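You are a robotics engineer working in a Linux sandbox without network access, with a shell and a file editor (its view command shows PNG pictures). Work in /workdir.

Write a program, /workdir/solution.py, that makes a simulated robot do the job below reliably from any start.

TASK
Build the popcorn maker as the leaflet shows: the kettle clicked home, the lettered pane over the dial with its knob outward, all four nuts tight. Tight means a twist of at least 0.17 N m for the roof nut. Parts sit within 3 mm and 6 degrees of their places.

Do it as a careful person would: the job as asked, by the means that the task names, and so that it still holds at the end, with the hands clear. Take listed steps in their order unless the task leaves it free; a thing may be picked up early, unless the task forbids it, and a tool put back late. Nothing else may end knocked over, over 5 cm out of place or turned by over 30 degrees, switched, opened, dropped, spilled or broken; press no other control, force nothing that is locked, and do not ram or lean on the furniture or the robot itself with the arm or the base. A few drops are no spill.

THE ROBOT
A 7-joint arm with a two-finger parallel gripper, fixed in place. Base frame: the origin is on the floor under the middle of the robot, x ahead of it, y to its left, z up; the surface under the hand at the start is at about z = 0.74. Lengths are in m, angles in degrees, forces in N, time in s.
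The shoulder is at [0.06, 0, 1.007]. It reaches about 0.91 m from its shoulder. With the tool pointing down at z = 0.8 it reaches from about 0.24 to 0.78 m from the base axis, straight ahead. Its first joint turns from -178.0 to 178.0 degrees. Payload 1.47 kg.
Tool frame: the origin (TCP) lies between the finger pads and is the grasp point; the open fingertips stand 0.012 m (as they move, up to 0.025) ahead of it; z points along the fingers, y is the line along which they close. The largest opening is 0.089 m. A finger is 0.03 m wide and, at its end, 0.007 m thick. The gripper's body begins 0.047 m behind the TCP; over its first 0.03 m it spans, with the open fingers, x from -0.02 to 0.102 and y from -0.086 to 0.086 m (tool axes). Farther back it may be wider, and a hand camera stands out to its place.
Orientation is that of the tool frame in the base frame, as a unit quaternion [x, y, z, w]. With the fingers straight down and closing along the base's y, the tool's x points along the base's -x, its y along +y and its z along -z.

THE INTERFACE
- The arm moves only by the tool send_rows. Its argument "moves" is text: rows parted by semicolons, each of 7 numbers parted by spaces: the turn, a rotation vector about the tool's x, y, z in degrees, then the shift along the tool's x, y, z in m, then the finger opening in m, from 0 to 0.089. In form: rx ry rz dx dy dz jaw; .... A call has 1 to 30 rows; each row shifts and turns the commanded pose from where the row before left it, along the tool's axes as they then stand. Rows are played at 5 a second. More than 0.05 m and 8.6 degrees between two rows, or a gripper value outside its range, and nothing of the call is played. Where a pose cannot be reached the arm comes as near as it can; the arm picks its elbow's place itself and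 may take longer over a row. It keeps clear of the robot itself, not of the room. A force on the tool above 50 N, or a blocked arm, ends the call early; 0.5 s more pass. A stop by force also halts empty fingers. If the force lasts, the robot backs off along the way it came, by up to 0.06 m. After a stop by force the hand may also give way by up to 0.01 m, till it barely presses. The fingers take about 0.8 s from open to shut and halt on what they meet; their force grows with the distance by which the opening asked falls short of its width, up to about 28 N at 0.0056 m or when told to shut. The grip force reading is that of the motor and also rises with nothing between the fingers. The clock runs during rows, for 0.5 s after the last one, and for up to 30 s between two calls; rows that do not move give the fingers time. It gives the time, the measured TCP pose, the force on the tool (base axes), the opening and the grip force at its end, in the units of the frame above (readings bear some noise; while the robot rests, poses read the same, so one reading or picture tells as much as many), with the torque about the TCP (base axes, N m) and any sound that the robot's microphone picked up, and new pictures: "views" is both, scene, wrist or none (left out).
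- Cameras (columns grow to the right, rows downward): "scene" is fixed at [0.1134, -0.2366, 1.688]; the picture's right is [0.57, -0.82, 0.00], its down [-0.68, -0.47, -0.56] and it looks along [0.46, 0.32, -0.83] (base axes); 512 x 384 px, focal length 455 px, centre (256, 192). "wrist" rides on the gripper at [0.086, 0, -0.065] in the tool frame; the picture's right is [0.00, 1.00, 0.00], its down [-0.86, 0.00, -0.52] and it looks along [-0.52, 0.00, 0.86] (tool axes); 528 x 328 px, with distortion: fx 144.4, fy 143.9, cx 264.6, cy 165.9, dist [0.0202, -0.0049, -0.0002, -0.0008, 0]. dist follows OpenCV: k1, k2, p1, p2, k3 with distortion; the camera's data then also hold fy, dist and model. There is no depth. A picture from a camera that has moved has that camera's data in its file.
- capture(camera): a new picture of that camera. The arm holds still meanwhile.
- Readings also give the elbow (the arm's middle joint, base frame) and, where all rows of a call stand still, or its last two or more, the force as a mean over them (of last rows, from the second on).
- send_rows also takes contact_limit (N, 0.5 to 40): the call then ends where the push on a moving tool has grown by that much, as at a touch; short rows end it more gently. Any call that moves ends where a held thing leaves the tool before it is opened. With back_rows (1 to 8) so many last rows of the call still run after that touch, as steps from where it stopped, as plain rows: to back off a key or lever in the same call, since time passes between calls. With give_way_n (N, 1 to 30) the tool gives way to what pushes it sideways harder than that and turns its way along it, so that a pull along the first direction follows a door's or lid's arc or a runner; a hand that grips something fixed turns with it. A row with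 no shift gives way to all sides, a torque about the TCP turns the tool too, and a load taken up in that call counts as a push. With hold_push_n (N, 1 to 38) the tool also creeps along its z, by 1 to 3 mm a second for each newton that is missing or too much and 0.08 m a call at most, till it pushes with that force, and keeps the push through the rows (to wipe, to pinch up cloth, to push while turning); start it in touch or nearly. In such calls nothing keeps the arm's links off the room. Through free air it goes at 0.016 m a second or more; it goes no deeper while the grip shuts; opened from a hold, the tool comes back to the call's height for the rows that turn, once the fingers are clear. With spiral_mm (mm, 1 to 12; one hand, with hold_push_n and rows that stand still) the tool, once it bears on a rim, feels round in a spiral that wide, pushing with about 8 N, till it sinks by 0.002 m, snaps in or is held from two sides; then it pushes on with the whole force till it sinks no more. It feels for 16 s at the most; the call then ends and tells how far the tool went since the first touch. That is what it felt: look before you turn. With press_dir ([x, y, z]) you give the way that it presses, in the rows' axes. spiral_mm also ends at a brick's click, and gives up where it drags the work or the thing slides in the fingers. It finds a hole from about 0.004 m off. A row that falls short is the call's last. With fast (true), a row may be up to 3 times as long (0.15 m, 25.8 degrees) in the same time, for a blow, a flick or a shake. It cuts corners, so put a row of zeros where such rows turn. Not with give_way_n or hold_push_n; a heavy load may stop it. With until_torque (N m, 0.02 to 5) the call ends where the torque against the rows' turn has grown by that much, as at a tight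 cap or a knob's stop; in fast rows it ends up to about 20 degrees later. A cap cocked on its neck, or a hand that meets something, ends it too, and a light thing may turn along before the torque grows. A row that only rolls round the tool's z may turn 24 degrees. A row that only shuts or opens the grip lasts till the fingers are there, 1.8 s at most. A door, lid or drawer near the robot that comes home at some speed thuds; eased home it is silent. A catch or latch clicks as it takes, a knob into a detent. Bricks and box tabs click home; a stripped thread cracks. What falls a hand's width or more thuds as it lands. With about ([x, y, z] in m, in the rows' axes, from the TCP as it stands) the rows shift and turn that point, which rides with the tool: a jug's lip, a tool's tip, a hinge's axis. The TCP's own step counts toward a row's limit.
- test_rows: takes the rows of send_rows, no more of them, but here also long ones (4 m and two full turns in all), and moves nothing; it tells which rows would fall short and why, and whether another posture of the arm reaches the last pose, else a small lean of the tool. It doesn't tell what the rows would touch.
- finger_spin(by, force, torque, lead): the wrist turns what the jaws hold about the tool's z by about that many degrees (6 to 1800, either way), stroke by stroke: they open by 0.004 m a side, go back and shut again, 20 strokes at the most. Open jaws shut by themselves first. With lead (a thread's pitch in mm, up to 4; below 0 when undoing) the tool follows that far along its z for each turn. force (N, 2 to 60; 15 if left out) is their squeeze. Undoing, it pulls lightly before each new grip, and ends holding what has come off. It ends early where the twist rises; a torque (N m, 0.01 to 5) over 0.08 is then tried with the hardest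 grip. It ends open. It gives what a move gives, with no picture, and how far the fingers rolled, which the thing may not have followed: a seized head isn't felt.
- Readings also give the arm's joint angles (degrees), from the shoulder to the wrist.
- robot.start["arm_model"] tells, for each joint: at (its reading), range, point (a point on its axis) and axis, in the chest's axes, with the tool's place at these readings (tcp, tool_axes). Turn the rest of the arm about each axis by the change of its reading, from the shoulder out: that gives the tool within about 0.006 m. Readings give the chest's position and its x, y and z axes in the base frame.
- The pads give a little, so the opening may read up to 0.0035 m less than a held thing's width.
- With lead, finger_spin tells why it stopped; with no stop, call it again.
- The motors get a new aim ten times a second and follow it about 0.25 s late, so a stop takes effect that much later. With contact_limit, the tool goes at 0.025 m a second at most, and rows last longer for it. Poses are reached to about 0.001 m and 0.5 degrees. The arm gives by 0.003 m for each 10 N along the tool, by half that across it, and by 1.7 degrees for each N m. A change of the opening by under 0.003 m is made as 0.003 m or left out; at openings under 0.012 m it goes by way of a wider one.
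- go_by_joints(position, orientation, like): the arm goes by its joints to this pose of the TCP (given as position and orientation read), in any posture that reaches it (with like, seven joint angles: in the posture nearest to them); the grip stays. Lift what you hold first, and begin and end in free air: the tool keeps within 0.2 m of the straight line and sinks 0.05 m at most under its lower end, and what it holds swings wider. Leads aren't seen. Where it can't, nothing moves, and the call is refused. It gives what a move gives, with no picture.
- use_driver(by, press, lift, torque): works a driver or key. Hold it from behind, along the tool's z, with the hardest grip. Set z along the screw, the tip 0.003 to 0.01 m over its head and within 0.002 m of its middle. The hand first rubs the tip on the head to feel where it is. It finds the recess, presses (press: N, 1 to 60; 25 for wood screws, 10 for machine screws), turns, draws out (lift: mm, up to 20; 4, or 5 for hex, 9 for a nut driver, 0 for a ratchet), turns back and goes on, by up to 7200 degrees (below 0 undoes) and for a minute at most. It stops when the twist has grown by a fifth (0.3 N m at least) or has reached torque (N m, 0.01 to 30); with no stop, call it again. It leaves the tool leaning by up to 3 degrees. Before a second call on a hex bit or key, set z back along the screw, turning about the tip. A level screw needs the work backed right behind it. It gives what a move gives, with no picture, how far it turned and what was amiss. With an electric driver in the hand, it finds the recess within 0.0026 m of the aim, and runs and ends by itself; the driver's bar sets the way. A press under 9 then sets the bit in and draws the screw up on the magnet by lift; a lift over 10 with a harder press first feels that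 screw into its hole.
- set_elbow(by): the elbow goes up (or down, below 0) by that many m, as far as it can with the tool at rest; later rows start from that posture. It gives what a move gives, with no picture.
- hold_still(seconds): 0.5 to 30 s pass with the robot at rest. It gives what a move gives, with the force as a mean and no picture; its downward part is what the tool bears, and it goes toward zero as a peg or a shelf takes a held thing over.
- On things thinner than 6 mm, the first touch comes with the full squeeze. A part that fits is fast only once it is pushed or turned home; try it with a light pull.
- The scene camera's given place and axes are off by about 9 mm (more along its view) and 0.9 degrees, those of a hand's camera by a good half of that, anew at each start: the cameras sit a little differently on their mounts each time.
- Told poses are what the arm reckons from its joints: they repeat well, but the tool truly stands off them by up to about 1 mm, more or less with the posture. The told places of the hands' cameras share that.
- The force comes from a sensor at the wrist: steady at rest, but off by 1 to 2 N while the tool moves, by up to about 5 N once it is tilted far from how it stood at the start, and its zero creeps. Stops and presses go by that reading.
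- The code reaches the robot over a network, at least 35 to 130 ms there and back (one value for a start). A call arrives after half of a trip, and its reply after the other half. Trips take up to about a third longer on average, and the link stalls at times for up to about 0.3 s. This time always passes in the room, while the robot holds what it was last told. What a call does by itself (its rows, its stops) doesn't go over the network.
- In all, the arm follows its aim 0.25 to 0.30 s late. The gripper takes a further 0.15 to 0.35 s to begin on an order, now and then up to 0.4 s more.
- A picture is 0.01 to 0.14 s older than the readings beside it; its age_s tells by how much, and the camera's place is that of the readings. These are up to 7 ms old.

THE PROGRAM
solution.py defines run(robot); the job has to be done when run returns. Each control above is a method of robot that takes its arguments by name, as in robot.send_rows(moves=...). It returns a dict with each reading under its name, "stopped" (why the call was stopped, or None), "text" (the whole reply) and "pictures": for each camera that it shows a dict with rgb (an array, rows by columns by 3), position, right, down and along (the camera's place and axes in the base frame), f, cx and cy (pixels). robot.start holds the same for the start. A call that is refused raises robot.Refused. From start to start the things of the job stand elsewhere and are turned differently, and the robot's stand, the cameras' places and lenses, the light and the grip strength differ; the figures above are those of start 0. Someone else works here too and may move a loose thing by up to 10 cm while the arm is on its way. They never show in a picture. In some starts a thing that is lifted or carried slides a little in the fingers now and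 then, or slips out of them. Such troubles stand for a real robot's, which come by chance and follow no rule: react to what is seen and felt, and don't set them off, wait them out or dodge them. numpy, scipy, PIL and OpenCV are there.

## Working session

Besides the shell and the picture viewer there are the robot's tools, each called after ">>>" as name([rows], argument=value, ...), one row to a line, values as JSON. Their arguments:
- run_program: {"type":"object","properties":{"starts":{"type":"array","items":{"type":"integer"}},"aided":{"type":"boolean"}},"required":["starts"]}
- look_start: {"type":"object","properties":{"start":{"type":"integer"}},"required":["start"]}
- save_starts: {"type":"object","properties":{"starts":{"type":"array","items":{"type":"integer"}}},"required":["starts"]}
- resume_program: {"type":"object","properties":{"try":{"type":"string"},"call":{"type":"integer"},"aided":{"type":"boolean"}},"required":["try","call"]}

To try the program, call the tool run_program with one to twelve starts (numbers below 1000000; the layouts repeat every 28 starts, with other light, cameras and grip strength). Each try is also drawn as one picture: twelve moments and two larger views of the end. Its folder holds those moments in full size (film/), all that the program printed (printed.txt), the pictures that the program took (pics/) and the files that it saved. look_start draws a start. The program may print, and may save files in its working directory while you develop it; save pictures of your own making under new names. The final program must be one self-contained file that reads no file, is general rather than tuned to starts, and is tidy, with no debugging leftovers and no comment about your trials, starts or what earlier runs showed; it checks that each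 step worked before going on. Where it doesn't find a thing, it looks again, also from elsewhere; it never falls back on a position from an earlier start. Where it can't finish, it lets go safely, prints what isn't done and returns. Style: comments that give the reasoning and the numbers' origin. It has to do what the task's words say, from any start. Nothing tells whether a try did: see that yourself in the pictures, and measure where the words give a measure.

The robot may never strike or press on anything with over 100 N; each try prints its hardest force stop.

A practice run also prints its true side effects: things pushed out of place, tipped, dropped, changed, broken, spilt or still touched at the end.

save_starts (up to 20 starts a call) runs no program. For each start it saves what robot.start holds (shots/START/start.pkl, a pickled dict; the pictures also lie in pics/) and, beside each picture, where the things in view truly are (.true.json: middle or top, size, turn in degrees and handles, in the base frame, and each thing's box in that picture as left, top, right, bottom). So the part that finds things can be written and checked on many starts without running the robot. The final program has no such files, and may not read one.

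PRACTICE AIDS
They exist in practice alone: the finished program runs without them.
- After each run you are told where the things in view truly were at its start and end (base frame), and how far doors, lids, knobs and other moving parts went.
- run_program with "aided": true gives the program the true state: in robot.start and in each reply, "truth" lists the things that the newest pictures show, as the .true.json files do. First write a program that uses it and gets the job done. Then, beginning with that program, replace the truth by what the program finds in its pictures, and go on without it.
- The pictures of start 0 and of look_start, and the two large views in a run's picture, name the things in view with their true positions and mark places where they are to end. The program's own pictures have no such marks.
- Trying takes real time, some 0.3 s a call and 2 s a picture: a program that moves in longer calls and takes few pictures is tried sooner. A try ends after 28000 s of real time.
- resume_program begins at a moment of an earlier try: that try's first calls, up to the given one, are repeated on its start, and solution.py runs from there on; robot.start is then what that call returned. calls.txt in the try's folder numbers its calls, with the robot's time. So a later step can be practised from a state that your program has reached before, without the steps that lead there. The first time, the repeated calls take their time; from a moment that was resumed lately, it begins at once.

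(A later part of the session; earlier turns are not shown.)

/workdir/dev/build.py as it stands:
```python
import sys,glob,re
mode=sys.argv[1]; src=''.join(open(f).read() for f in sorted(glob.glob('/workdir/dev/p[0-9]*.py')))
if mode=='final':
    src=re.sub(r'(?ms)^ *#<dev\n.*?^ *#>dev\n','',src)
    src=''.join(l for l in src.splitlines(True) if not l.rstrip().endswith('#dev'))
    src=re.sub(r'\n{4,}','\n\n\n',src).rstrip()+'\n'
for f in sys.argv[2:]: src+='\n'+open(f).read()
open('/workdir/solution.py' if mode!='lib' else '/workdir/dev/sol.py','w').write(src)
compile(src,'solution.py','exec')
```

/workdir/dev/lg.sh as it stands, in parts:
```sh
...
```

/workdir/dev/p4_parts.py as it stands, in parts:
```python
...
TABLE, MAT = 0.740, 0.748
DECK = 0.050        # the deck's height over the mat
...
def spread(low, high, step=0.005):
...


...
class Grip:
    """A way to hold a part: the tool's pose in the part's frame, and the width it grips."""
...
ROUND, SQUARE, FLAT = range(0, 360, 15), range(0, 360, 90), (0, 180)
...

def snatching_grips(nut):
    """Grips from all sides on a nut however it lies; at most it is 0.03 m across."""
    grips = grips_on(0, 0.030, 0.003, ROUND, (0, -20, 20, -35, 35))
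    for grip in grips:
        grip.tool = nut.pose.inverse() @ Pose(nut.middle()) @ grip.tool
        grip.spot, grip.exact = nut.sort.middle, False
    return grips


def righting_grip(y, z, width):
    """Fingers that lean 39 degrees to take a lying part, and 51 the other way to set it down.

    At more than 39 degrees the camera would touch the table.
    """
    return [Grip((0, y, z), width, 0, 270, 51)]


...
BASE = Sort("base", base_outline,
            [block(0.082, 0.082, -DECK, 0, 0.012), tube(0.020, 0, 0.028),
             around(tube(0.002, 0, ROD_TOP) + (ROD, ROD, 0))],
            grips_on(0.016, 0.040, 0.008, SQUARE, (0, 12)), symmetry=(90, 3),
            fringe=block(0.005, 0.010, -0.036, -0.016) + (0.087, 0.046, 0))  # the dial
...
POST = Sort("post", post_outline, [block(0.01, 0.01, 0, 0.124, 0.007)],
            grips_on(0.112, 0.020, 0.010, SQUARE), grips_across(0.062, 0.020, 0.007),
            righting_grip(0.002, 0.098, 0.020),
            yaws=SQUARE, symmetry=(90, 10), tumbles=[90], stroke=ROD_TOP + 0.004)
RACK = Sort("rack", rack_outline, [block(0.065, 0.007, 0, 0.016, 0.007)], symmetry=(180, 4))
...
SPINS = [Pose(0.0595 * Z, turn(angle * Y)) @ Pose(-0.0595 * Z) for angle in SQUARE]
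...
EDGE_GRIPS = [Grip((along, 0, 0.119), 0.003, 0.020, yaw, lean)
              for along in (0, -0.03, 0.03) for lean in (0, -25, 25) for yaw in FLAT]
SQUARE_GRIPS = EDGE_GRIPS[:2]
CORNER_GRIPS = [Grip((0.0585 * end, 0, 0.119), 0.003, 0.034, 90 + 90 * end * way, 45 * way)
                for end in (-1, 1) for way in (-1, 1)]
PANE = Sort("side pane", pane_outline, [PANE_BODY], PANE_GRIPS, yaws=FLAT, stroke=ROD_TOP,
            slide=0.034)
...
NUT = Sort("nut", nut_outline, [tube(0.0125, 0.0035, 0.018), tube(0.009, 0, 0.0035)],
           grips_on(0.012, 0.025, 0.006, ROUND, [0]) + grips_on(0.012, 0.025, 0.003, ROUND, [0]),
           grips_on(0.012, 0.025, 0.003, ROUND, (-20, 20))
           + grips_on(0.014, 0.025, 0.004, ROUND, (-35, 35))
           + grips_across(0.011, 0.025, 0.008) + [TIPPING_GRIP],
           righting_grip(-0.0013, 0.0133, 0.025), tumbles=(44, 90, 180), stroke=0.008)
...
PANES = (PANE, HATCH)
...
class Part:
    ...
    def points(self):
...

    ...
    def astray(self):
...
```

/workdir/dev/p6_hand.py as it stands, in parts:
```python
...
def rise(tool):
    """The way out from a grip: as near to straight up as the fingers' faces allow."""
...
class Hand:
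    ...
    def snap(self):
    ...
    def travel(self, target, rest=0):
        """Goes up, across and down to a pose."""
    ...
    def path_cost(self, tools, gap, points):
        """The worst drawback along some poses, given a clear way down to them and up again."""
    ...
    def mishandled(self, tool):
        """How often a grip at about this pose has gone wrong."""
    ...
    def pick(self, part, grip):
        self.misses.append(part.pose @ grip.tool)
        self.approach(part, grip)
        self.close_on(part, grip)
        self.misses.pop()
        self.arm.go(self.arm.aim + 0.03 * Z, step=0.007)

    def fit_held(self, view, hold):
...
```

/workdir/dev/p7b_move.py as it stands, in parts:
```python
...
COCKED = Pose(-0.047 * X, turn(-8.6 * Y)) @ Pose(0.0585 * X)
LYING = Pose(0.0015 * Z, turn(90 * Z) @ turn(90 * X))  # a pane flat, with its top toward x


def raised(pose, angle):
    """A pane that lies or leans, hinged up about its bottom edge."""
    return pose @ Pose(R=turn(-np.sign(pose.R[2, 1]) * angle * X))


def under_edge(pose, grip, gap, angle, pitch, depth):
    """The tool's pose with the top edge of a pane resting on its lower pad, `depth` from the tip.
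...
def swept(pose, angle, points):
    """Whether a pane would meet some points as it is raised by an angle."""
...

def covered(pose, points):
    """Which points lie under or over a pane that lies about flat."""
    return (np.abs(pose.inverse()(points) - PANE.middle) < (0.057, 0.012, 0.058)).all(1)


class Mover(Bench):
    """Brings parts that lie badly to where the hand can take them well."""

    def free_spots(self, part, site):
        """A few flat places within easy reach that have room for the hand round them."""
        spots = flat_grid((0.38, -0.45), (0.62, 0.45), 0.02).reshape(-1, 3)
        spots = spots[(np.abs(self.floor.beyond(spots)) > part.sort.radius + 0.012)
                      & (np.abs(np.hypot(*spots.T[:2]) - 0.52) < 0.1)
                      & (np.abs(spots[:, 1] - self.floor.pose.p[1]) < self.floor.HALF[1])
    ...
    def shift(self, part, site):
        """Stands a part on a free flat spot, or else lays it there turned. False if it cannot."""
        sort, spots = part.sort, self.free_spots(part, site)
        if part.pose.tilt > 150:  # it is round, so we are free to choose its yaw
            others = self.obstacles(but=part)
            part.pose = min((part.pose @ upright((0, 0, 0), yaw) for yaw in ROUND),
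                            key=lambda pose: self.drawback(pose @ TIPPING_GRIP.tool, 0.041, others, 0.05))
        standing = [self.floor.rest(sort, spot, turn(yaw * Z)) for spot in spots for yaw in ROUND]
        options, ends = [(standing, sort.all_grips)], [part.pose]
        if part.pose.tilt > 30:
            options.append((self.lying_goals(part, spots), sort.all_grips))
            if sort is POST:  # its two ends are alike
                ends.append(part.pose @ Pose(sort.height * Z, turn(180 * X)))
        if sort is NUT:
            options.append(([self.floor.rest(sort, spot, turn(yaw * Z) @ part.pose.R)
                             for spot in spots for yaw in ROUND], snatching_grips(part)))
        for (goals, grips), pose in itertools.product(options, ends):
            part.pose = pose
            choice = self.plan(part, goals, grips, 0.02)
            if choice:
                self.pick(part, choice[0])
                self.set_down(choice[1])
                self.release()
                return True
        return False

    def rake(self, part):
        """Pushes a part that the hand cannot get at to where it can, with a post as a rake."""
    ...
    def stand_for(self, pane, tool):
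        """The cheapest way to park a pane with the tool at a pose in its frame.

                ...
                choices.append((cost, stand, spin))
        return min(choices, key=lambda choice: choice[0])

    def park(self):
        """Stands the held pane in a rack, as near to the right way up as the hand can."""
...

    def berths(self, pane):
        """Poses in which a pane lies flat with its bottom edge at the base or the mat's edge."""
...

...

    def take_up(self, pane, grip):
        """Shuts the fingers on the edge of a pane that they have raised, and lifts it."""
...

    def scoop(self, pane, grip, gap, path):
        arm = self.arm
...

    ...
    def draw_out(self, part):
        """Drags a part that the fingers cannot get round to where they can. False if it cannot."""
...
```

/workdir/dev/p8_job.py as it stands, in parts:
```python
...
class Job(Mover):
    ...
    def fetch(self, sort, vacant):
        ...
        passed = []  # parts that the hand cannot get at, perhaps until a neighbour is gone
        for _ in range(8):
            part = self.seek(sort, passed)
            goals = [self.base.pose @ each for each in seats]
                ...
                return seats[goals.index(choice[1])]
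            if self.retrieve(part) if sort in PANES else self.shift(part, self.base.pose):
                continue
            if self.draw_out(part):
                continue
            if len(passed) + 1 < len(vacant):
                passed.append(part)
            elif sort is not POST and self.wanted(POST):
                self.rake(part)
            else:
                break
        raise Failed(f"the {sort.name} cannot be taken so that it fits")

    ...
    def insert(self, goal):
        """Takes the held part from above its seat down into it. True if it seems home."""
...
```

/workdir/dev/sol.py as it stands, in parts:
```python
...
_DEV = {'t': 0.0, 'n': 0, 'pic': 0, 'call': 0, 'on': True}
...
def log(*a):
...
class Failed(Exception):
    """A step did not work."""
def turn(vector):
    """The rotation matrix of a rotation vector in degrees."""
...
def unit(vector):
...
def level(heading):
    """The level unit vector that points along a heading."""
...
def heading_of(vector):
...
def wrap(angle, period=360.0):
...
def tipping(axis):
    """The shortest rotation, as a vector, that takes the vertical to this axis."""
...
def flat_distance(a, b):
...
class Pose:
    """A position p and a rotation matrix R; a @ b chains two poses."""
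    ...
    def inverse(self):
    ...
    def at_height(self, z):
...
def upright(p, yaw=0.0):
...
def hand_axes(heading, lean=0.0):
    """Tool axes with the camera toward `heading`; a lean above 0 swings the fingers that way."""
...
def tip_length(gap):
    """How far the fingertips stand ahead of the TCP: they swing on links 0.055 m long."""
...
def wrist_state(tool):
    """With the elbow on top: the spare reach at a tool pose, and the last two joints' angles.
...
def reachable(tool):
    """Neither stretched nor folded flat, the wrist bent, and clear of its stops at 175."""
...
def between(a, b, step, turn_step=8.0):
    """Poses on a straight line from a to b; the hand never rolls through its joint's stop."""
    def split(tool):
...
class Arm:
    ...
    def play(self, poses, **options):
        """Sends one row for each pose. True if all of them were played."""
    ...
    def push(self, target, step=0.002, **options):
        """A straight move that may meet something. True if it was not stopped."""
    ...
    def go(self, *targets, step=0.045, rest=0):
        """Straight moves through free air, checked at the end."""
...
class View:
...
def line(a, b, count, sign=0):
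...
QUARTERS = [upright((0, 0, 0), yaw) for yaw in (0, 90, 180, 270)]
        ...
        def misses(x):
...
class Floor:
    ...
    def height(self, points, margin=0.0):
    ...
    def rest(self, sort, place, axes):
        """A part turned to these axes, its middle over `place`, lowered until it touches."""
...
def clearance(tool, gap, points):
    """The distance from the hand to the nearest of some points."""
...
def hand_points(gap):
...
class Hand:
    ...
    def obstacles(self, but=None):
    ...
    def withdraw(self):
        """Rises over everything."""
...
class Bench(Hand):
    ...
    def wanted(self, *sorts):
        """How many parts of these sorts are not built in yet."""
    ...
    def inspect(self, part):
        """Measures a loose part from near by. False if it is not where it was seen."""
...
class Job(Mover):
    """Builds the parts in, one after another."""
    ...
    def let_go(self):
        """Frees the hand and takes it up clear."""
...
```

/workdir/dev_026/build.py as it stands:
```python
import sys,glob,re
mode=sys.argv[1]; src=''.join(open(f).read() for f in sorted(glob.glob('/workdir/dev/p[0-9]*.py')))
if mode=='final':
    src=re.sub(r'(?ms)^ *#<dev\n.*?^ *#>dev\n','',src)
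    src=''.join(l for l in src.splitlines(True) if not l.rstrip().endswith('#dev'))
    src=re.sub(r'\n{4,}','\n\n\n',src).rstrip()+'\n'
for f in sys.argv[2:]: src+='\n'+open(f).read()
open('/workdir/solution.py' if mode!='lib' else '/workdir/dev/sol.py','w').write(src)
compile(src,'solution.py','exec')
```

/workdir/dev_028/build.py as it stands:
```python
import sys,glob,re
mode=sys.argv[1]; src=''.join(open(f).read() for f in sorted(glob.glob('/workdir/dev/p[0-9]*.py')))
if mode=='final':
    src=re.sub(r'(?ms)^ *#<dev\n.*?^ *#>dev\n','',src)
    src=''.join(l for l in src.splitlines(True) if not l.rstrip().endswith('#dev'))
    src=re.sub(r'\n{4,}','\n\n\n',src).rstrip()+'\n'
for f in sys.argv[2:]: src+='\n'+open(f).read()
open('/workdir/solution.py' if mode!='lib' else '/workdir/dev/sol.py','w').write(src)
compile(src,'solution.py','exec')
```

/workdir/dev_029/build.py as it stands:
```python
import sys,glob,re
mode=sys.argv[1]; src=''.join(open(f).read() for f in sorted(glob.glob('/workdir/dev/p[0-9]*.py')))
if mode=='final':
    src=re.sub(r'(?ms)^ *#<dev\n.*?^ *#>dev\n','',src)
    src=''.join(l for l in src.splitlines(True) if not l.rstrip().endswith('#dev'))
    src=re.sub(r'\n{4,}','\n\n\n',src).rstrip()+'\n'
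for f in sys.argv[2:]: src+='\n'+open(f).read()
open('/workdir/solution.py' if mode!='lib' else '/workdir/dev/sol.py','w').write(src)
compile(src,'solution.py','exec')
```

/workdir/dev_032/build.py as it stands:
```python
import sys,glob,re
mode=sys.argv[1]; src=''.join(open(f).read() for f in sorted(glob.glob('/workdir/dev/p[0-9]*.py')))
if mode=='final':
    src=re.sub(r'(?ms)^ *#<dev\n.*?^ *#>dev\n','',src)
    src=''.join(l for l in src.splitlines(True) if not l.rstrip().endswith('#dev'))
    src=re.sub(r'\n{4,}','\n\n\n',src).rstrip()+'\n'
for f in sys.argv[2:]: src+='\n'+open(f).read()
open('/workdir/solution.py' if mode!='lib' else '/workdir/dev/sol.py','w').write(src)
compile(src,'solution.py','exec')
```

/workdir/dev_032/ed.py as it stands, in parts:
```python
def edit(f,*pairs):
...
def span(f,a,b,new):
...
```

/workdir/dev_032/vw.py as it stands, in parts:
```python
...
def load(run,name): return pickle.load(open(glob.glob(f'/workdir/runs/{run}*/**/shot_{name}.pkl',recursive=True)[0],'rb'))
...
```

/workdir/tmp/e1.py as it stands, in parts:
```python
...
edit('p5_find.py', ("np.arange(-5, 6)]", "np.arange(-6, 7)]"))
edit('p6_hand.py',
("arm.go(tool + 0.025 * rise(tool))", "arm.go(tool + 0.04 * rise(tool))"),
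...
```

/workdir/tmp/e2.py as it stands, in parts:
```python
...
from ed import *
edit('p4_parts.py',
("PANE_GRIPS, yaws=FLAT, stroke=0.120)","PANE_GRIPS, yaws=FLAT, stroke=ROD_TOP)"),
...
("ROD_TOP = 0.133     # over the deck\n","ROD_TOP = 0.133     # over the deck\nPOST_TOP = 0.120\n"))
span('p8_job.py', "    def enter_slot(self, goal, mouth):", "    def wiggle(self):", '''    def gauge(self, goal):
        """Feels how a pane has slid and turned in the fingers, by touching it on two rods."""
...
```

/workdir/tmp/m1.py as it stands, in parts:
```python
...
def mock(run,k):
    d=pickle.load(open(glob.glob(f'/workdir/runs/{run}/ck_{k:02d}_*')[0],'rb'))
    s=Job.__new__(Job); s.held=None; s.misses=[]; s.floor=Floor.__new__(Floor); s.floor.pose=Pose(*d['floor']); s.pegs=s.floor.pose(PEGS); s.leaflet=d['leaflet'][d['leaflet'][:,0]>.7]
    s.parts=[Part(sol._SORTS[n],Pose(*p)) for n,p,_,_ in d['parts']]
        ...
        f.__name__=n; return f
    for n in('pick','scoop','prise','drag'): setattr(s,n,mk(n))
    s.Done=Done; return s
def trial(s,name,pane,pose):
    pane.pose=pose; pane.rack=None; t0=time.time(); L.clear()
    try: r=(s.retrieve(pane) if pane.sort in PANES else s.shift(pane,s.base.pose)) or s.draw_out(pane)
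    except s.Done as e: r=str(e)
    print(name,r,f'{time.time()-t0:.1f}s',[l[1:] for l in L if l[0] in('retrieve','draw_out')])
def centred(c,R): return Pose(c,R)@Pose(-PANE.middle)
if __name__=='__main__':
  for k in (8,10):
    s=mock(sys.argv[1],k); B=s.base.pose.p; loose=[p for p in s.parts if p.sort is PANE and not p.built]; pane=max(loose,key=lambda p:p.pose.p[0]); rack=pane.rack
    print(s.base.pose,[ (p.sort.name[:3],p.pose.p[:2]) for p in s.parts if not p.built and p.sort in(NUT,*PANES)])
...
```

View /workdir/tmp/m.png

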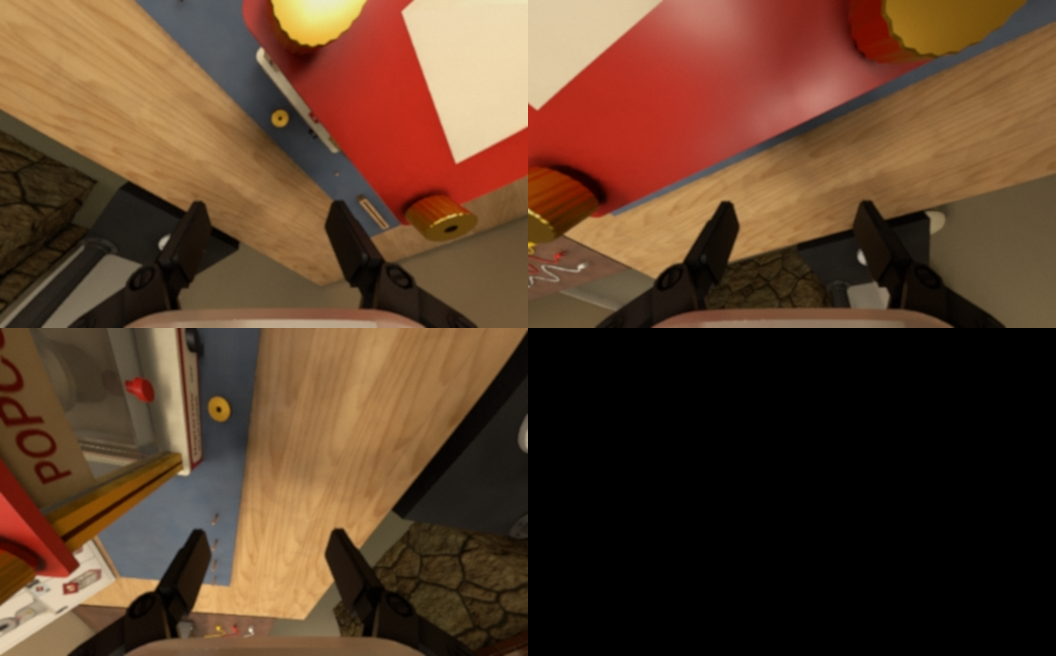

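```bash
cd /workdir && cat > tmp/m3.py <<'E'
exec(open('/workdir/tmp/m1.py').read().split("if __name__")[0])
s=mock('032_start224',16); nut=[p for p in s.parts if p.sort is NUT and not p.built][0]; nut.pose=Pose((.5186,.0895,.748)); others=s.obstacles(but=nut)
print(s.base.pose)
for g in snatching_grips(nut):
    t=nut.pose@g.tool; hand=t(hand_points(.046)); c=clearance(t,.046,others)
    if c>.001: print(t, round(c*1e3,1), reachable(t), reachable(t+.05*Z), np.round(wrist_state(t),2), np.round(wrist_state(t+.05*Z),2), round((hand[:,2]-s.floor.height(hand,.002)).min()*1e3,1))
E
python3 dev/build.py lib; python3 tmp/m3.py | cut -c1-170; python3 -c "
import pickle;d=pickle.load(open('shots/0/start.pkl','rb'));[print(j['range']) for j in d['arm_model']['joints']]" 2>&1 | tail -8
```

```text
<0.6270 0.0827 0.7980 yaw -179.9 tilt 0.0>
<0.5120 0.0932 0.7774 yaw 150.0 tilt 160.0> 1.3 True True [  0.31  17.31 -99.8 ] [   0.31   23.4  -107.37] 2.4
<0.5077 0.0957 0.7748 yaw 150.0 tilt 145.0> 3.4 True True [  0.32  24.6  -60.43] [  0.33  25.42 -72.63] -0.8
<0.5113 0.0914 0.7774 yaw 165.0 tilt 160.0> 1.6 False True [   0.33    9.9  -126.54] [   0.33   16.06 -129.27] 2.4
<0.5065 0.0927 0.7748 yaw 165.0 tilt 145.0> 7.4 True True [  0.33  16.84 -64.34] [  0.35  15.03 -86.42] -0.8
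<0.5111 0.0895 0.7774 yaw 180.0 tilt 160.0> 4.2 False False [   0.34    5.21 -173.77] [   0.34   10.37 -158.53] 2.4
<0.5060 0.0895 0.7748 yaw 180.0 tilt 145.0> 13.7 False False [  0.31  10.02 -56.24] [   0.37   12.39 -113.86] -0.8
<0.5065 0.0863 0.7748 yaw -165.0 tilt 145.0> 8.4 False False [ 0.28  5.76 31.31] [  0.39  17.38 146.78] -0.8
<0.5077 0.0833 0.7748 yaw -150.0 tilt 145.0> 2.4 False False [ 0.32 13.61 63.46] [ 0.36 11.86 96.48] -0.8
Traceback (most recent call last):
  File "<string>", line 2, in <module>
    import pickle;d=pickle.load(open('shots/0/start.pkl','rb'));[print(j['range']) for j in d['arm_model']['joints']]
                                                                                            ~~~~~~~~~~~~~~^^^^^^^^^^
KeyError: 'joints'
```

```bash
cd /workdir && cat dev/ed.py | head -30; sed -n '/^class Pose/,/^def hand_axes/p' dev/p1_head.py
```

```text
def edit(f,*pairs):
    f='/workdir/dev/'+f; s=open(f).read()
    for a,b in pairs:
        assert a in s,(f,a)
        s=s.replace(a,b)
    open(f,'w').write(s)
def span(f,a,b,new):
    f='/workdir/dev/'+f; s=open(f).read(); i=s.index(a); j=s.index(b,i) if b else len(s)
    open(f,'w').write(s[:i]+new+s[j:])
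class Pose:
    """A position p and a rotation matrix R; a @ b chains two poses."""

    def __init__(self, p=(0, 0, 0), R=None):
        self.p = np.array(p, float)
        self.R = np.eye(3) if R is None else R

    def __matmul__(self, other):
        return Pose(self(other.p), self.R @ other.R)

    def __call__(self, points):
        return np.asarray(points, float) @ self.R.T + self.p

    def __add__(self, shift):
        return Pose(self.p + shift, self.R)

    def inverse(self):
        return Pose(-self.p @ self.R, self.R.T)

    def at_height(self, z):
        return self + (z - self.p[2]) * Z

    @property
    def yaw(self):
        return heading_of(self.R[:, 0])

    @property
    def tilt(self):
        return np.degrees(np.arccos(np.clip(self.R[2, 2], -1, 1)))
    #<dev
    def __repr__(self):
        return f'<{self.p[0]:.4f} {self.p[1]:.4f} {self.p[2]:.4f} yaw {self.yaw:.1f} tilt {self.tilt:.1f}>'
    #>dev


def upright(p, yaw=0.0):
    return Pose(p, turn(yaw * Z))


def hand_axes(heading, lean=0.0):
```

```bash
cd /workdir && python3 - <<'E'
import sys; sys.path.insert(0,'dev')
from ed import *
span('p7b_move.py','def covered(','class Mover','''def blocked(poses, points):
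    """Whether a pane that slides through some poses meets points, other than those it lay on."""
    inside = [(np.abs(pose.inverse()(points) - PANE.middle) < (0.057, 0.012, 0.058)).all(1)
              for pose in poses]
    return (np.any(inside, 0) & ~inside[0]).any()


def scoops(pose, grip):
    """Ways to get the lower finger under a pane's top edge and raise it into the grip.

    Each is a cost, an opening, the tool's poses, and the angle by which the pane is raised.
    """
    for pitch, depth in itertools.product((20, 35, 45, 55), (0.011, 0.007, 0.0035)):
        gap = 0.013 + (depth + 0.004) * np.tan(np.radians(pitch))
        stages = [(pitch * share, pitch, depth + 0.002) for share in np.linspace(0, 1, 7)]
        path = [under_edge(pose, grip, gap, *stage)
                for stage in [(0, pitch, depth), *stages[1:], (pitch, pitch, 0.022)]]
        path[:1] = [path[0] + out * pose.R[:, 2] for out in (0.018, -0.002)]
        yield pitch / 30 + 0.012 / depth, gap, path, pitch


def prise_path(berth, grip, end):
    """The tool's poses for hinging up a flat pane whose bottom edge lies against a wall.

    At first only friction lifts the edge, so the fingers stand almost upright. They lean back
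    as it rises, and once they lie along it, at the angle `end`, the edge slides in between them.
    """
    stages = [(angle, 82, 0.0004) for angle in range(0, 25, 4)]
    stages += [(24 + share * (end - 24), 82 + share * (end - 82), depth) for share, depth
               in ((0.2, 0.001), (0.4, 0.003), (0.7, 0.006), (1, 0.012), (1, 0.022))]
    return [under_edge(berth, grip, PRISING_GAP, *stage) + 0.002 * Z for stage in stages]


''')
edit('p7b_move.py',("with its top toward x\n","with its top toward x\nPRISING_GAP = 0.030\n"))
span('p7b_move.py','    def berths(','    def take_up(','''    def walls(self):
        """What a flat pane can be pushed against: poses with x outward, and half their length."""
        mat, racks = self.floor.pose, [part.pose.p for part in self.parts if part.sort is RACK]
        walls = [(self.base.pose @ quarter @ Pose((BASE.radius, 0, -DECK)), 0.065)
                 for quarter in QUARTERS]
        walls += [(mat @ quarter @ Pose((half, 0, TABLE - MAT)), reach - 0.02) for quarter, half, reach
                  in zip(QUARTERS, [*self.floor.HALF] * 2, [*self.floor.HALF[::-1]] * 2)]
        if racks:  # their ends, which stand in a row
            row = Pose(np.mean(racks, 0), mat.R) @ QUARTERS[1] @ Pose(RACK.radius * X)
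            walls.append((row, np.ptp(racks, axis=0)[0] / 2))
        return walls

    def prises(self, pose, grip, others):
        """Ways to push a flat pane by its top edge to a wall and hinge it up: cost and path."""
        for wall, reach in self.walls():
            out, along, height = wall.inverse()(pose(PANE.middle)) - 0.0595 * X
            if not (pose.R[:, 2] @ wall.R[:, 0] > 0.994 and abs(pose.R[2, 1]) > 0.997
                    and -0.01 < out < 0.2 and abs(along) < reach and abs(height) < 0.005):
                continue
            berth = wall @ Pose(along * Y) @ LYING @ QUARTERS[2 * int(pose.R[2, 1] < 0)]
            track = np.outer(spread(max(0, out) + 0.008, 0.004, -0.03), wall.R[:, 0])
            if blocked([pose] + [berth + step for step in track], others):
                continue
            for end in (52, 70):
                path = prise_path(berth, grip, end)
                path = [path[0] + step for step in track] + path[::2] + path[-1:]
                if not swept(berth, end, others):
                    yield (6 + self.path_cost(path, PRISING_GAP, others) + 4 * self.mishandled(path[0]),
                           [path[0]] + prise_path(berth, grip, end))

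''')
edit('p7b_move.py',("spread(max(0, out) + 0.008, 0.004, -0.03), wall.R[:, 0])","spread(0.004, max(0, out) + 0.008, 0.03)[::-1], wall.R[:, 0])"))
span('p7b_move.py','    def scoop(self',None,'''    def follow(self, path):
        """Goes along a path from where the tool is; what stops a step has only come early."""
        for pose, last in zip(path[1:], path):
            self.arm.push(Pose(self.arm.aim.p + pose.p - last.p, pose.R), step=0.004, contact_limit=5)

    def alight(self, tool, gap):
        """Comes down to a pose at the floor, and stays just off whatever it touches there."""
        arm = self.arm
        self.misses.append(tool)
        arm.jaw = gap
        self.travel(tool + 0.025 * Z)
        if not arm.push(tool + -0.002 * Z, contact_limit=2):
            arm.go(arm.aim + 0.0007 * Z)
        log('  alight', round((arm.tool.p[2] - tool.p[2]) * 1e3, 1))  #dev

    def scoop(self, pane, grip, gap, path):
        self.alight(path[0] + 0.001 * Z, gap)
        self.follow(path)
        _DEV['tag'] = 'scooped'; self.snap()  #dev
        self.take_up(pane, grip)

    def prise(self, pane, grip, path):
        arm, inward = self.arm, unit(path[1].p - path[0].p)
        self.alight(path[0] + -0.001 * Z, PRISING_GAP)
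        if arm.push(path[1].at_height(arm.aim.p[2]) + 0.012 * inward, step=0.003, contact_limit=5):
            raise Failed(f"the finger slid over the {pane.sort.name}")
        _DEV['tag'] = 'backed'; self.snap()  #dev
        log('  backed', np.round((arm.aim.p - path[1].p) * 1e3, 1))  #dev
        path = [pose + (arm.aim.p - path[1].p) for pose in path[1:]]
        arm.play([row for a, b in zip(path, path[1:7]) for row in between(a, b, 0.0025)],
                 hold_push_n=5, press_dir=(inward @ arm.aim.R).tolist())
        _DEV['tag'] = 'prised'; self.snap()  #dev
        self.follow(path[6:])
        _DEV['tag'] = 'scooped'; self.snap()  #dev
        self.take_up(pane, grip)

    def neighbours(self, pane):
        others = self.obstacles(but=pane)
        return others[flat_distance(others, pane.middle()) < 0.4]

    def retrieve(self, pane):
        """Takes up a pane that lies, leans or stands turned, and parks it. False if it cannot."""
        others, pose = self.neighbours(pane), pane.pose
        best, choice = np.inf, None
        for spin, grip in itertools.product(SPINS, EDGE_GRIPS + CORNER_GRIPS):
            frame = pose @ spin
            tool = frame @ grip.tool
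            ways = [(self.path_cost([tool + 0.045 * rise(tool), tool], 0.019, others)
                     + 4 * self.mishandled(tool), functools.partial(self.pick, pane, grip))]
            if grip in EDGE_GRIPS and abs(frame.R[2, 1]) > 0.2:
                ways += [(cost + self.path_cost(path[:2] + path[2::2], gap, others)
                          + 4 * self.mishandled(path[0]),
                          functools.partial(self.scoop, pane, grip, gap, path))
                         for cost, gap, path, pitch in scoops(frame, grip)
                         if not swept(frame, pitch, others)]
            if grip in SQUARE_GRIPS:
                ways += [(cost, functools.partial(self.prise, pane, grip, path))
                         for cost, path in self.prises(frame, grip, others)]
            cost, way = min(ways, key=by_cost)
            if cost < best:
                cost += self.stand_for(pane, spin @ grip.tool)[0]
            if cost < best:
                best, choice = cost, (way, spin)
        log('retrieve', round(best, 2), choice and (choice[0].func.__name__, pose @ choice[1] @ choice[0].args[1].tool, choice[0].args[1].spot))  #dev
        if choice is None:
            return False
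        pane.pose, pane.rack = pose @ choice[1], None
        choice[0]()
        self.hold = self.hold @ choice[1].inverse()
        self.park()
        return True

    def shoves(self, pane, others):
        """Ways to push a lying pane by an edge: round till square with the walls, then straight.

        Each is a cost, the opening, the tool's poses, and where the pane then lies. (It cannot be
        drawn by its face, for the mat holds it better than the fingers do.)
        """
        middle, normal = pane.middle(), pane.pose.R[:, 1] * np.sign(pane.pose.R[2, 1])
        flat = Pose(middle, turn(-tipping(normal)) @ pane.pose.R) @ Pose(-PANE.middle)
        flat = flat.at_height(self.floor.height(pane.points()).max() + 0.0015)
        for spin, gap, square, length in itertools.product(
                SPINS, (0.07, 0.03), (self.base.pose, self.floor.pose), (0.005, 0.03, 0.06, 0.1)):
            ahead, yaw = -(flat @ spin).R[:, 2], wrap(square.yaw - flat.yaw, 90)
            # It follows both fingers round a radius of its radius of gyration squared
            # (0.0023 m2, here with a margin) over their distance from its middle line.
            pivot = middle + np.sign(yaw) * 0.0027 / (gap / 2 + 0.007) * np.cross(Z, ahead)
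            moves = [upright(pivot, angle) @ Pose(-pivot) for angle in np.linspace(0, yaw, 5)]
            moves += [moves[-1] + way * (moves[-1].R @ ahead) for way in spread(0.005, length, 0.03)]
            if blocked([move @ flat for move in moves], others):
                continue
            moves.insert(0, Pose(-0.008 * ahead))
            edge = (pane.pose @ spin)([(x, 0, 0.119) for x in (-gap / 2, gap / 2)])
            tips = np.vstack([move(edge - back * ahead) for move in moves for back in (0, 0.03)])
            foot = edge.mean(0) * (1, 1, 0) + (self.floor.height(tips, 0.01).max() + 0.0008) * Z
            if foot[2] > edge[:, 2].min() + 0.002:
                continue
            # The fingers' leading corners go on the floor, so the hand can lean only forward.
            for way, lean in itertools.product((1, -1), (0, 20)):
                axes = hand_axes(heading_of(way * ahead), -way * lean)
                tool = Pose(foot - axes @ (tip_length(gap) * Z + 0.015 * way * X), axes)
                path = [move @ tool for move in moves]
                yield (self.path_cost(path[::2] + path[-1:], gap, others) + 20 * length - 20 * gap
                       + 4 * self.mishandled(path[0]), gap, path, moves[-1] @ flat)

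    def shove(self, pane):
        """Pushes a lying pane to where it can be prised up. False if it cannot."""
        arm, others = self.arm, self.neighbours(pane)
        grips = [grip for grip in SQUARE_GRIPS if self.stand_for(pane, grip.tool)[0] < np.inf]
        if abs(pane.pose.R[2, 1]) < 0.9 or not grips:
            return False
        for cost, gap, path, there in sorted(self.shoves(pane, others), key=by_cost):
            if cost < np.inf and any(way[0] < np.inf for spin in SPINS for grip in grips
                                     for way in self.prises(there @ spin, grip, others)):
                log('shove', round(cost, 1), gap, path[0], path[-1], there(PANE.middle))  #dev
                self.alight(path[0], gap)
                self.follow(path)
                arm.go(arm.aim + 0.003 * unit(path[-2].p - path[-1].p))
                pane.pose, pane.rack = there, None
                return True
        return False
''')
edit('p7b_move.py',("return min(choices, key=lambda choice: choice[0])","return min(choices, key=by_cost)"))
edit('p8_job.py',("""            if self.retrieve(part) if sort in PANES else self.shift(part, self.base.pose):
                continue
            if self.draw_out(part):
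                continue
            if len(passed) + 1 < len(vacant):
                passed.append(part)
            elif sort is not POST and self.wanted(POST):
                self.rake(part)
            else:
                break
""","""            if self.retrieve(part) if sort in PANES else self.shift(part, self.base.pose):
                continue
            if len(passed) + 1 < len(vacant):
                passed.append(part)
            elif sort is not POST and self.wanted(POST):
                self.rake(part)
            elif not (sort in PANES and self.shove(part)):
                break
"""))
span('p4_parts.py','def snatching_grips','def righting_grip','''def snatching_grips(nut, ahead):
    """Grips from all sides on a nut however it lies, with the fingertips so far past its middle.

    At most it is 0.03 m across. The fingertips' lower corners stay just off the floor.
    """
    grips, foot = [], Pose(nut.middle()).at_height(nut.points()[:, 2].min())
    for yaw, lean in itertools.product(ROUND, (0, -20, 20, -35, 35, -50, 50)):
        height = max(0.006, 0.002 + 0.015 * np.sin(np.radians(abs(lean))))
        grip = Grip(height * Z + np.sign(lean) * ahead * level(yaw), 0.030, 0, yaw, lean)
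        grip.tool = nut.pose.inverse() @ foot @ grip.tool
        grip.spot, grip.exact = nut.sort.middle, False
        grips.append(grip)
    return grips


''')
edit('p7b_move.py',("""            options.append(([self.floor.rest(sort, spot, turn(yaw * Z) @ part.pose.R)
                             for spot in spots for yaw in ROUND], snatching_grips(part)))
""","""            as_it_lies = [self.floor.rest(sort, spot, turn(yaw * Z) @ part.pose.R)
                          for spot in spots for yaw in ROUND]
            options += [(as_it_lies, snatching_grips(part, ahead)) for ahead in (0.003, -0.003)]
"""))
edit('p6_hand.py',("""        self.arm.go(self.arm.aim + 0.03 * Z, step=0.007)
""","""        # What had to be snatched may lie under an overhang, so it is drawn back along the fingers.
        self.arm.go(self.arm.aim + 0.03 * (Z if grip.exact else -self.arm.aim.R[:, 2]), step=0.007)
"""))
E
grep -n -A3 "def by_score" dev/p*.py
```

```text
dev/p5_find.py:204:def by_score(result):
dev/p5_find.py-205-    """Sorts tuples that begin with a score, best first."""
dev/p5_find.py-206-    return -result[0]
dev/p5_find.py-207-
```

```bash
cd /workdir && python3 - <<'E'
import sys; sys.path.insert(0,'dev')
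from ed import *
edit('p7b_move.py',("""                self.follow(path)
                arm.go(arm.aim + 0.003""","""                arm.play([row + (arm.aim.p - path[0].p) for a, b in zip(path, path[1:])
                          for row in between(a, b, 0.003, 2)], contact_limit=6)
                arm.go(arm.aim + 0.003"""),
("def raised(",'''def by_cost(way):
    return way[0]


def raised('''))
span('p8_job.py',"            if len(passed) + 1 < len(vacant):","        raise Failed(f\"the {sort.name} cannot be taken",'''            passed.append(part)
            if len(passed) < len(vacant):
                continue
            if sort is not POST and self.wanted(POST):
                self.rake(part)
            elif not (sort in PANES and any(self.shove(pane) for pane in passed)):
                break
            passed.clear()
''')
edit('p8_job.py',("for _ in range(8):\n            part = self.seek","for _ in range(10):\n            part = self.seek"))
E
python3 dev/build.py lib; sed -i "s/for n in('pick','scoop','prise','drag')/for n in('pick','scoop','prise','alight')/; s/or s.draw_out(pane)/or (pane.sort in PANES and s.shove(pane))/; s/'draw_out')/'shove','plan')/; s/for k in (8,10)/for k in (9,11)/" tmp/m1.py
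python3 - <<'E'
s=open('/workdir/tmp/m1.py').read()
s=s.replace("loose=[p for p in s.parts if p.sort is PANE and not p.built]","loose=[p for p in s.parts if p.sort in PANES and not p.built]")
s+="""    trial(s,'035',pane,Pose((.6518,-.1886,.7506),turn(-23.2*Z)@turn(84.3*X)))
    for i in range(8):
        r=np.random.default_rng(i); a=r.uniform(0,90); h=.059*(abs(np.cos(np.radians(a)))+abs(np.sin(np.radians(a))))
        trial(s,f'rand {a:.0f}',pane,centred((r.uniform(.6,.7),r.uniform(-.315+h,y-h-.005),MAT+.0015),turn(a*Z)@turn(90*X)))
"""
open('/workdir/tmp/m1.py','w').write(s)
E
python3 tmp/m1.py 032_start225 2>&1 | sed 's/np.float64//g; s/array//g' | cut -c1-230
```

```text
<0.6158 -0.0479 0.7980 yaw 5.5 tilt 0.0> [('nut', ([0.3763, 0.0877])), ('nut', ([ 0.4682, -0.1412])), ('nut', ([0.4136, 0.0324])), ('nut', ([0.4771, 0.3845])), ('sid', ([ 0.6614, -0.3839])), ('sid', ([ 0.5957, -0.3794])), ('sid', 
flat square prise 5.7s [((9.88), ('prise', <0.6258 -0.2689 0.7495 yaw 0.0 tilt 90.0>, ([0.   , 0.   , 0.119])))]
Traceback (most recent call last):
  File "/workdir/tmp/m1.py", line 31, in <module>
    trial(s,'flat 30',pane,centred((B[0]+.02,y-.086,MAT+.0015),turn(30*Z)@turn(90*X)))
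    ~~~~~^^^^^^^^^^^^^^^^^^^^^^^^^^^^^^^^^^^^^^^^^^^^^^^^^^^^^^^^^^^^^^^^^^^^^^^^^^^^^
  File "/workdir/tmp/m1.py", line 21, in trial
    try: r=(s.retrieve(pane) if pane.sort in PANES else s.shift(pane,s.base.pose)) or (pane.sort in PANES and s.shove(pane))
                                                                                                              ~~~~~~~^^^^^^
  File "/workdir/dev/sol.py", line 2246, in shove
    arm, others = self.arm, self.neighbours(pane)
                  ^^^^^^^^
AttributeError: 'Job' object has no attribute 'arm'
```

```bash
cd /workdir && sed -i 's/s.held=None; s.misses/s.arm=None; s.held=None; s.misses/' tmp/m1.py; python3 tmp/m1.py 032_start225 2>&1 | sed 's/np.float64//g; s/array//g; s/0\.\([0-9]\)/.\1/g' | cut -c1-200
```

```text
<.6158 -.0479 .7980 yaw 5.5 tilt .0> [('nut', ([.3763, .0877])), ('nut', ([ .4682, -.1412])), ('nut', ([.4136, .0324])), ('nut', ([.4771, .3845])), ('sid', ([ .6614, -.3839])), ('sid', ([ .5957, -.379
flat square prise 5.5s [((9.88), ('prise', <.6258 -.2689 .7495 yaw .0 tilt 9.0>, ([0.   , 0.   , .119])))]
flat 30 alight 6.3s [(inf, None), ((2.2), .07, <.5706 -.2535 .7713 yaw 3.0 tilt 16.0>, <.5998 -.2135 .7713 yaw 5.5 tilt 16.0>, ([ .6668, -.2071,  .7495]))]
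lean 27 False 3.5s [(inf, None)]
lean 27 side False 4.3s [(inf, None)]
lean 60 scoop 5.5s [((4.75), ('scoop', <.6458 -.1229 .8554 yaw .0 tilt 15.0>, ([.03 , 0.   , .119])))]
on racks scoop 4.0s [((1.25), ('scoop', <.6964 -.2899 .7655 yaw -.0 tilt 9.0>, ([.03 , 0.   , .119])))]
parked turned pick .3s [((3.46), ('pick', <.6616 -.3238 .8566 yaw 89.9 tilt 123.6>, ([-.03 ,  0.   ,  .119])))]
overhang alight 5.9s [(inf, None), ((1.7), .07, <.4303 -.2499 .7673 yaw .0 tilt 18.0>, <.5443 -.2472 .7673 yaw 5.5 tilt 18.0>, ([ .6184, -.2401,  .7495]))]
table alight 7.1s [(inf, None), ((-1.1), .07, <.3646 -.1524 .7593 yaw -7.0 tilt 18.0>, <.3898 -.1766 .7593 yaw -84.5 tilt 18.0>, ([ .3968, -.2508,  .7415]))]
035 alight 6.7s [(inf, None), ((3.7), .03, <.5526 -.2105 .7735 yaw -23.2 tilt 18.0>, <.6442 -.2566 .7735 yaw 5.5 tilt 18.0>, ([ .7183, -.2495,  .7495]))]
rand 57 False 5.9s [(inf, None)]
rand 46 alight 5.7s [(inf, None), ((1.2), .07, <.7473 -.1755 .7713 yaw 46.1 tilt 16.0>, <.7169 -.2431 .7713 yaw 5.5 tilt 16.0>, ([ .6499, -.2495,  .7495]))]
rand 24 alight 8.2s [(inf, None), ((.6), .07, <.6599 -.2862 .7713 yaw -66.5 tilt 16.0>, <.6307 -.2596 .7713 yaw -84.5 tilt 16.0>, ([ .6243, -.1926,  .7495]))]
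rand 8 prise 5.7s [((11.33), ('prise', <.6323 -.2741 .7495 yaw 7.7 tilt 9.0>, ([0.   , 0.   , .119])))]
rand 85 alight 7.4s [(inf, None), ((-.2), .07, <.7333 -.2075 .7673 yaw -5.1 tilt 18.0>, <.7150 -.2001 .7673 yaw -.1 tilt 18.0>, ([ .6405, -.1999,  .7495]))]
rand 72 alight 7.7s [(inf, None), ((-.5), .07, <.7526 -.2472 .7713 yaw -17.5 tilt 16.0>, <.7238 -.2216 .7713 yaw -.1 tilt 16.0>, ([ .6566, -.2215,  .7495]))]
rand 48 False 5.8s [(inf, None)]
rand 56 alight 6.2s [(inf, None), ((.1), .07, <.7523 -.2622 .7713 yaw -33.7 tilt 16.0>, <.7099 -.2040 .7713 yaw 5.5 tilt 16.0>, ([ .6429, -.2104,  .7495]))]
<.6154 -.0479 .7980 yaw 5.3 tilt .0> [('nut', ([.3763, .0877])), ('nut', ([ .4682, -.1412])), ('nut', ([.4136, .0324])), ('nut', ([.4771, .3845])), ('sid', ([ .533, -.384]))]
flat square prise 6.4s [((7.45), ('prise', <.6254 -.2689 .7495 yaw .0 tilt 9.0>, ([0.   , 0.   , .119])))]
flat 30 alight 8.7s [(inf, None), ((2.4), .07, <.5702 -.2535 .7713 yaw 3.0 tilt 16.0>, <.5995 -.2133 .7713 yaw 5.3 tilt 16.0>, ([ .6665, -.2071,  .7495]))]
lean 27 scoop 5.0s [((1.1), ('scoop', <.5814 -.1779 .7760 yaw -9.0 tilt 9.0>, ([0.   , 0.   , .119])))]
lean 27 side scoop 4.5s [((5.1), ('scoop', <.5814 -.1779 .7760 yaw -9.0 tilt 9.0>, ([0.   , 0.   , .119])))]
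lean 60 scoop 4.5s [((1.17), ('scoop', <.5518 -.1689 .7757 yaw -133.0 tilt 111.5>, ([-.03 ,  0.   ,  .119])))]
on racks scoop 5.1s [((9.8), ('scoop', <.6280 -.2900 .7655 yaw -.0 tilt 9.0>, ([-.03 ,  0.   ,  .119])))]
parked turned pick .9s [((3.91), ('pick', <.5329 -.3376 .8747 yaw 9.1 tilt 143.6>, ([-.0585,  0.    ,  .119 ])))]
overhang alight 7.0s [(inf, None), ((1.0), .07, <.4303 -.2499 .7673 yaw .0 tilt 18.0>, <.5441 -.2472 .7673 yaw 5.3 tilt 18.0>, ([ .6183, -.2403,  .7495]))]
table alight 7.3s [(inf, None), ((-1.1), .07, <.3646 -.1524 .7593 yaw -7.0 tilt 18.0>, <.3899 -.1767 .7593 yaw -84.7 tilt 18.0>, ([ .3968, -.2509,  .7415]))]
035 scoop 5.7s [((5.44), ('scoop', <.5758 -.2897 .7629 yaw -23.2 tilt 95.7>, ([-.03 ,  0.   ,  .119])))]
rand 57 alight 6.8s [(inf, None), ((4.2), .07, <.5863 -.2962 .7713 yaw 57.3 tilt 16.0>, <.6426 -.2541 .7713 yaw 95.3 tilt 16.0>, ([ .6364, -.1871,  .7495]))]
rand 46 False 5.5s [(inf, None)]
rand 24 alight 7.5s [(inf, None), ((-1.2), .07, <.6628 -.2928 .7673 yaw -66.5 tilt 18.0>, <.6312 -.2666 .7673 yaw -84.7 tilt 18.0>, ([ .6243, -.1925,  .7495]))]
rand 8 prise 5.8s [((7.45), ('prise', <.6323 -.2741 .7495 yaw 7.7 tilt 9.0>, ([0.   , 0.   , .119])))]
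rand 85 alight 8.2s [(inf, None), ((-1.1), .07, <.6438 -.2823 .7673 yaw -95.1 tilt 18.0>, <.6512 -.2641 .7673 yaw -9.1 tilt 18.0>, ([ .6514, -.1896,  .7495]))]
rand 72 alight 7.8s [(inf, None), ((-.5), .07, <.7526 -.2472 .7713 yaw -17.5 tilt 16.0>, <.7238 -.2216 .7713 yaw -.1 tilt 16.0>, ([ .6566, -.2214,  .7495]))]
rand 48 False 6.0s [(inf, None)]
rand 56 alight 6.3s [(inf, None), ((.1), .07, <.7523 -.2622 .7713 yaw -33.7 tilt 16.0>, <.7101 -.2041 .7713 yaw 5.3 tilt 16.0>, ([ .6431, -.2103,  .7495]))]
```

```bash
cd /workdir && python3 - <<'E'
import sys; sys.path.insert(0,'dev')
from ed import *
edit('p7b_move.py',("""        for spin, gap, square, length in itertools.product(
                SPINS, (0.07, 0.03), (self.base.pose, self.floor.pose), (0.005, 0.03, 0.06, 0.1)):
""","""        lengths = [(0, 0.005), (0, 0.03), (0, 0.06), (0, 0.1), (0.025, 0.005), (0.05, 0.005)]
        for spin, gap, square, (before, after) in itertools.product(
                SPINS, (0.07, 0.03), (self.base.pose, self.floor.pose), lengths):
"""),
("""            moves = [upright(pivot, angle) @ Pose(-pivot) for angle in np.linspace(0, yaw, 5)]
            moves += [moves[-1] + way * (moves[-1].R @ ahead) for way in spread(0.005, length, 0.03)]
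""","""            moves = [Pose()] + [upright(pivot + before * ahead, angle) @ Pose(-pivot)
                                for angle in np.linspace(0, yaw, 5)]
            moves += [moves[-1] + way * (moves[-1].R @ ahead) for way in spread(0.005, after, 0.03)]
"""),("moves.insert(0, Pose(-0.008 * ahead))","moves[0] = Pose(-0.008 * ahead)"),("20 * length - 20 * gap","20 * (before + after - gap)"),
("round till square with the walls, then straight.","along, round till square with the walls, and on."))
E
python3 dev/build.py lib; python3 tmp/m1.py 032_start225 2>&1 | sed 's/np.float64//g; s/array//g' | grep "rand\|035" | cut -c1-30 | tr '\n' ';'; python3 dev/build.py dev dev/stage3b.py
```

```text
035 alight 6.2s [(inf, None), ;rand 57 False 7.1s [(inf, None;rand 46 alight 6.2s [(inf, Non;rand 24 alight 9.4s [(inf, Non;rand 8 prise 5.5s [((11.33), (;rand 85 alight 8.1s [(inf, Non;rand 72 alight 7.0s [(inf, Non;rand 48 False 5.7s [(inf, None;rand 56 alight 5.9s [(inf, Non;035 scoop 4.1s [((5.44), ('sco;rand 57 alight 6.9s [(inf, Non;rand 46 False 5.7s [(inf, None;rand 24 alight 8.5s [(inf, Non;rand 8 prise 5.8s [((7.45), (';rand 85 alight 8.9s [(inf, Non;rand 72 alight 8.6s [(inf, Non;rand 48 False 5.9s [(inf, None;rand 56 alight 5.3s [(inf, Non;
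```

>>> resume_program(try="035_start225", call=394, aided=true)

```text
start 225: the program ran to its end; ended at 785 s after 50 calls; force stops 0; side effects: popper pane2 is still touched; picture: runs/036_start225/film.png
truly, at the start (base frame, m): popcorn maker base middle [0.66, -0.052, 0.839], turned 95.0 degrees; popcorn catcher middle [0.678, 0.11, 0.76], turned -90.0 degrees; kernel stirrer middle [0.487, -0.239, 0.764], turned 149.0 degrees; kettle lid middle [0.607, -0.269, 0.759], turned -61.0 degrees; corner post middle [0.523, 0.325, 0.81], turned -90.0 degrees; corner post middle [0.523, 0.255, 0.81], turned -90.0 degrees; corner post middle [0.523, 0.185, 0.81], turned -90.0 degrees; corner post middle [0.523, 0.115, 0.81], turned -90.0 degrees; side pane middle [0.726, -0.38, 0.807], turned -90.0 degrees; side pane middle [0.661, -0.38, 0.807], turned -90.0 degrees; side pane middle [0.596, -0.38, 0.807], turned -90.0 degrees; hatch pane middle [0.525, -0.38, 0.807], turned -90.0 degrees; popcorn maker roof middle [0.649, 0.344, 0.767], turned 97.0 degrees; popping kettle middle [0.73, -0.269, 0.772], turned 31.0 degrees; roof nut middle [0.477, 0.385, 0.749], turned -71.0 degrees; roof nut middle [0.414, 0.032, 0.749], turned -113.0 degrees
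truly, at the end (base frame, m): popcorn maker base middle [0.62, -0.047, 0.839], turned 96.0 degrees; popcorn catcher middle [0.616, -0.048, 0.81], turned -85.0 degrees; kettle lid middle [0.616, -0.048, 0.88], turned -11.0 degrees; corner post middle [0.545, 0.01, 0.856], turned -84.0 degrees; corner post middle [0.557, -0.119, 0.856], turned -84.0 degrees; corner post middle [0.675, 0.023, 0.856], turned -85.0 degrees; corner post middle [0.687, -0.106, 0.856], turned -84.0 degrees; side pane middle [0.61, 0.017, 0.857], turned 6.0 degrees; side pane middle [0.629, -0.243, 0.758], turned -23.0 degrees; side pane middle [0.594, -0.381, 0.838], turned -90.0 degrees; hatch pane middle [0.522, -0.38, 0.807], turned -90.0 degrees; popcorn maker roof middle [0.649, 0.344, 0.767], turned 97.0 degrees; popping kettle middle [0.616, -0.048, 0.85], turned 81.0 degrees; roof nut middle [0.477, 0.385, 0.749], turned -71.0 degrees; roof nut middle [0.414, 0.032, 0.749], turned -113.0 degrees; roof nut middle [0.376, 0.087, 0.749], turned 174.0 degrees
```

```bash
cd /workdir; bash dev/lg.sh 036 . ZZZ 200 "settle\|stray side\|go_by" | head -70
```

```text
[671s c0] sag .0700
[681s c401] pane <.5973 -.3797 .748 yaw 89.6 tilt 4.6> [0.73, 0.0] [0. 0.]
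[694s c408] pane <.5336 -.3799 .7481 yaw 89.7 tilt 5.4> [0.0, 0.67] [0.67 0. ]
[716s c419] spot side pane (array([ .6283, -.2427, .7566]), <.6518 -.1884 .7502 yaw -23.1 tilt 83.9>) .7100
[745s c431] spot side pane (array([ .6284, -.2428, .7568]), <.6521 -.1885 .7508 yaw 156.7 tilt 84.3>) .7200
[745s c431] plan side pane <.6521 -.1885 .7508 yaw 156.7 tilt 84.3> inf None
[745s c431] retrieve inf None
[773s c438] pane <.5973 -.3799 .748 yaw 89.6 tilt 4.5> [0.76, 0.0] [0. 0.]
[773s c438] plan side pane <.5973 -.3799 .748 yaw 89.6 tilt 4.5> 0.51 (<.5887 -.3799 .8581 yaw -90.4 tilt 175.5>, <.622 -.1126 .9085 yaw 5.5 tilt 180.0>)
[783s c443] grip 0 -> .0031 24.6 [ 1.3 -1.1 -0.6]
[785s c444] BUILT
```

```bash
cd /workdir && cat > dev/stage3c.py <<'E'
def run(robot):
    try:
        job = Job(robot); left = job.restore(None); arm = job.arm
        pane = [p for p in job.parts if p.astray()][0]
        for k in range(3):
            try:
                job.inspect(pane)
                if job.retrieve(pane): log('PARKED'); break
                if not job.shove(pane): break
                job.withdraw(); job.checkpoint(left)
            except Failed as e:
                log('MISHAP', e); job.let_go(); break
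    except Exception: log(_tb.format_exc()); print(_tb.format_exc()[-200:])
E
python3 dev/build.py dev dev/stage3c.py
```

```text
(no output)
```

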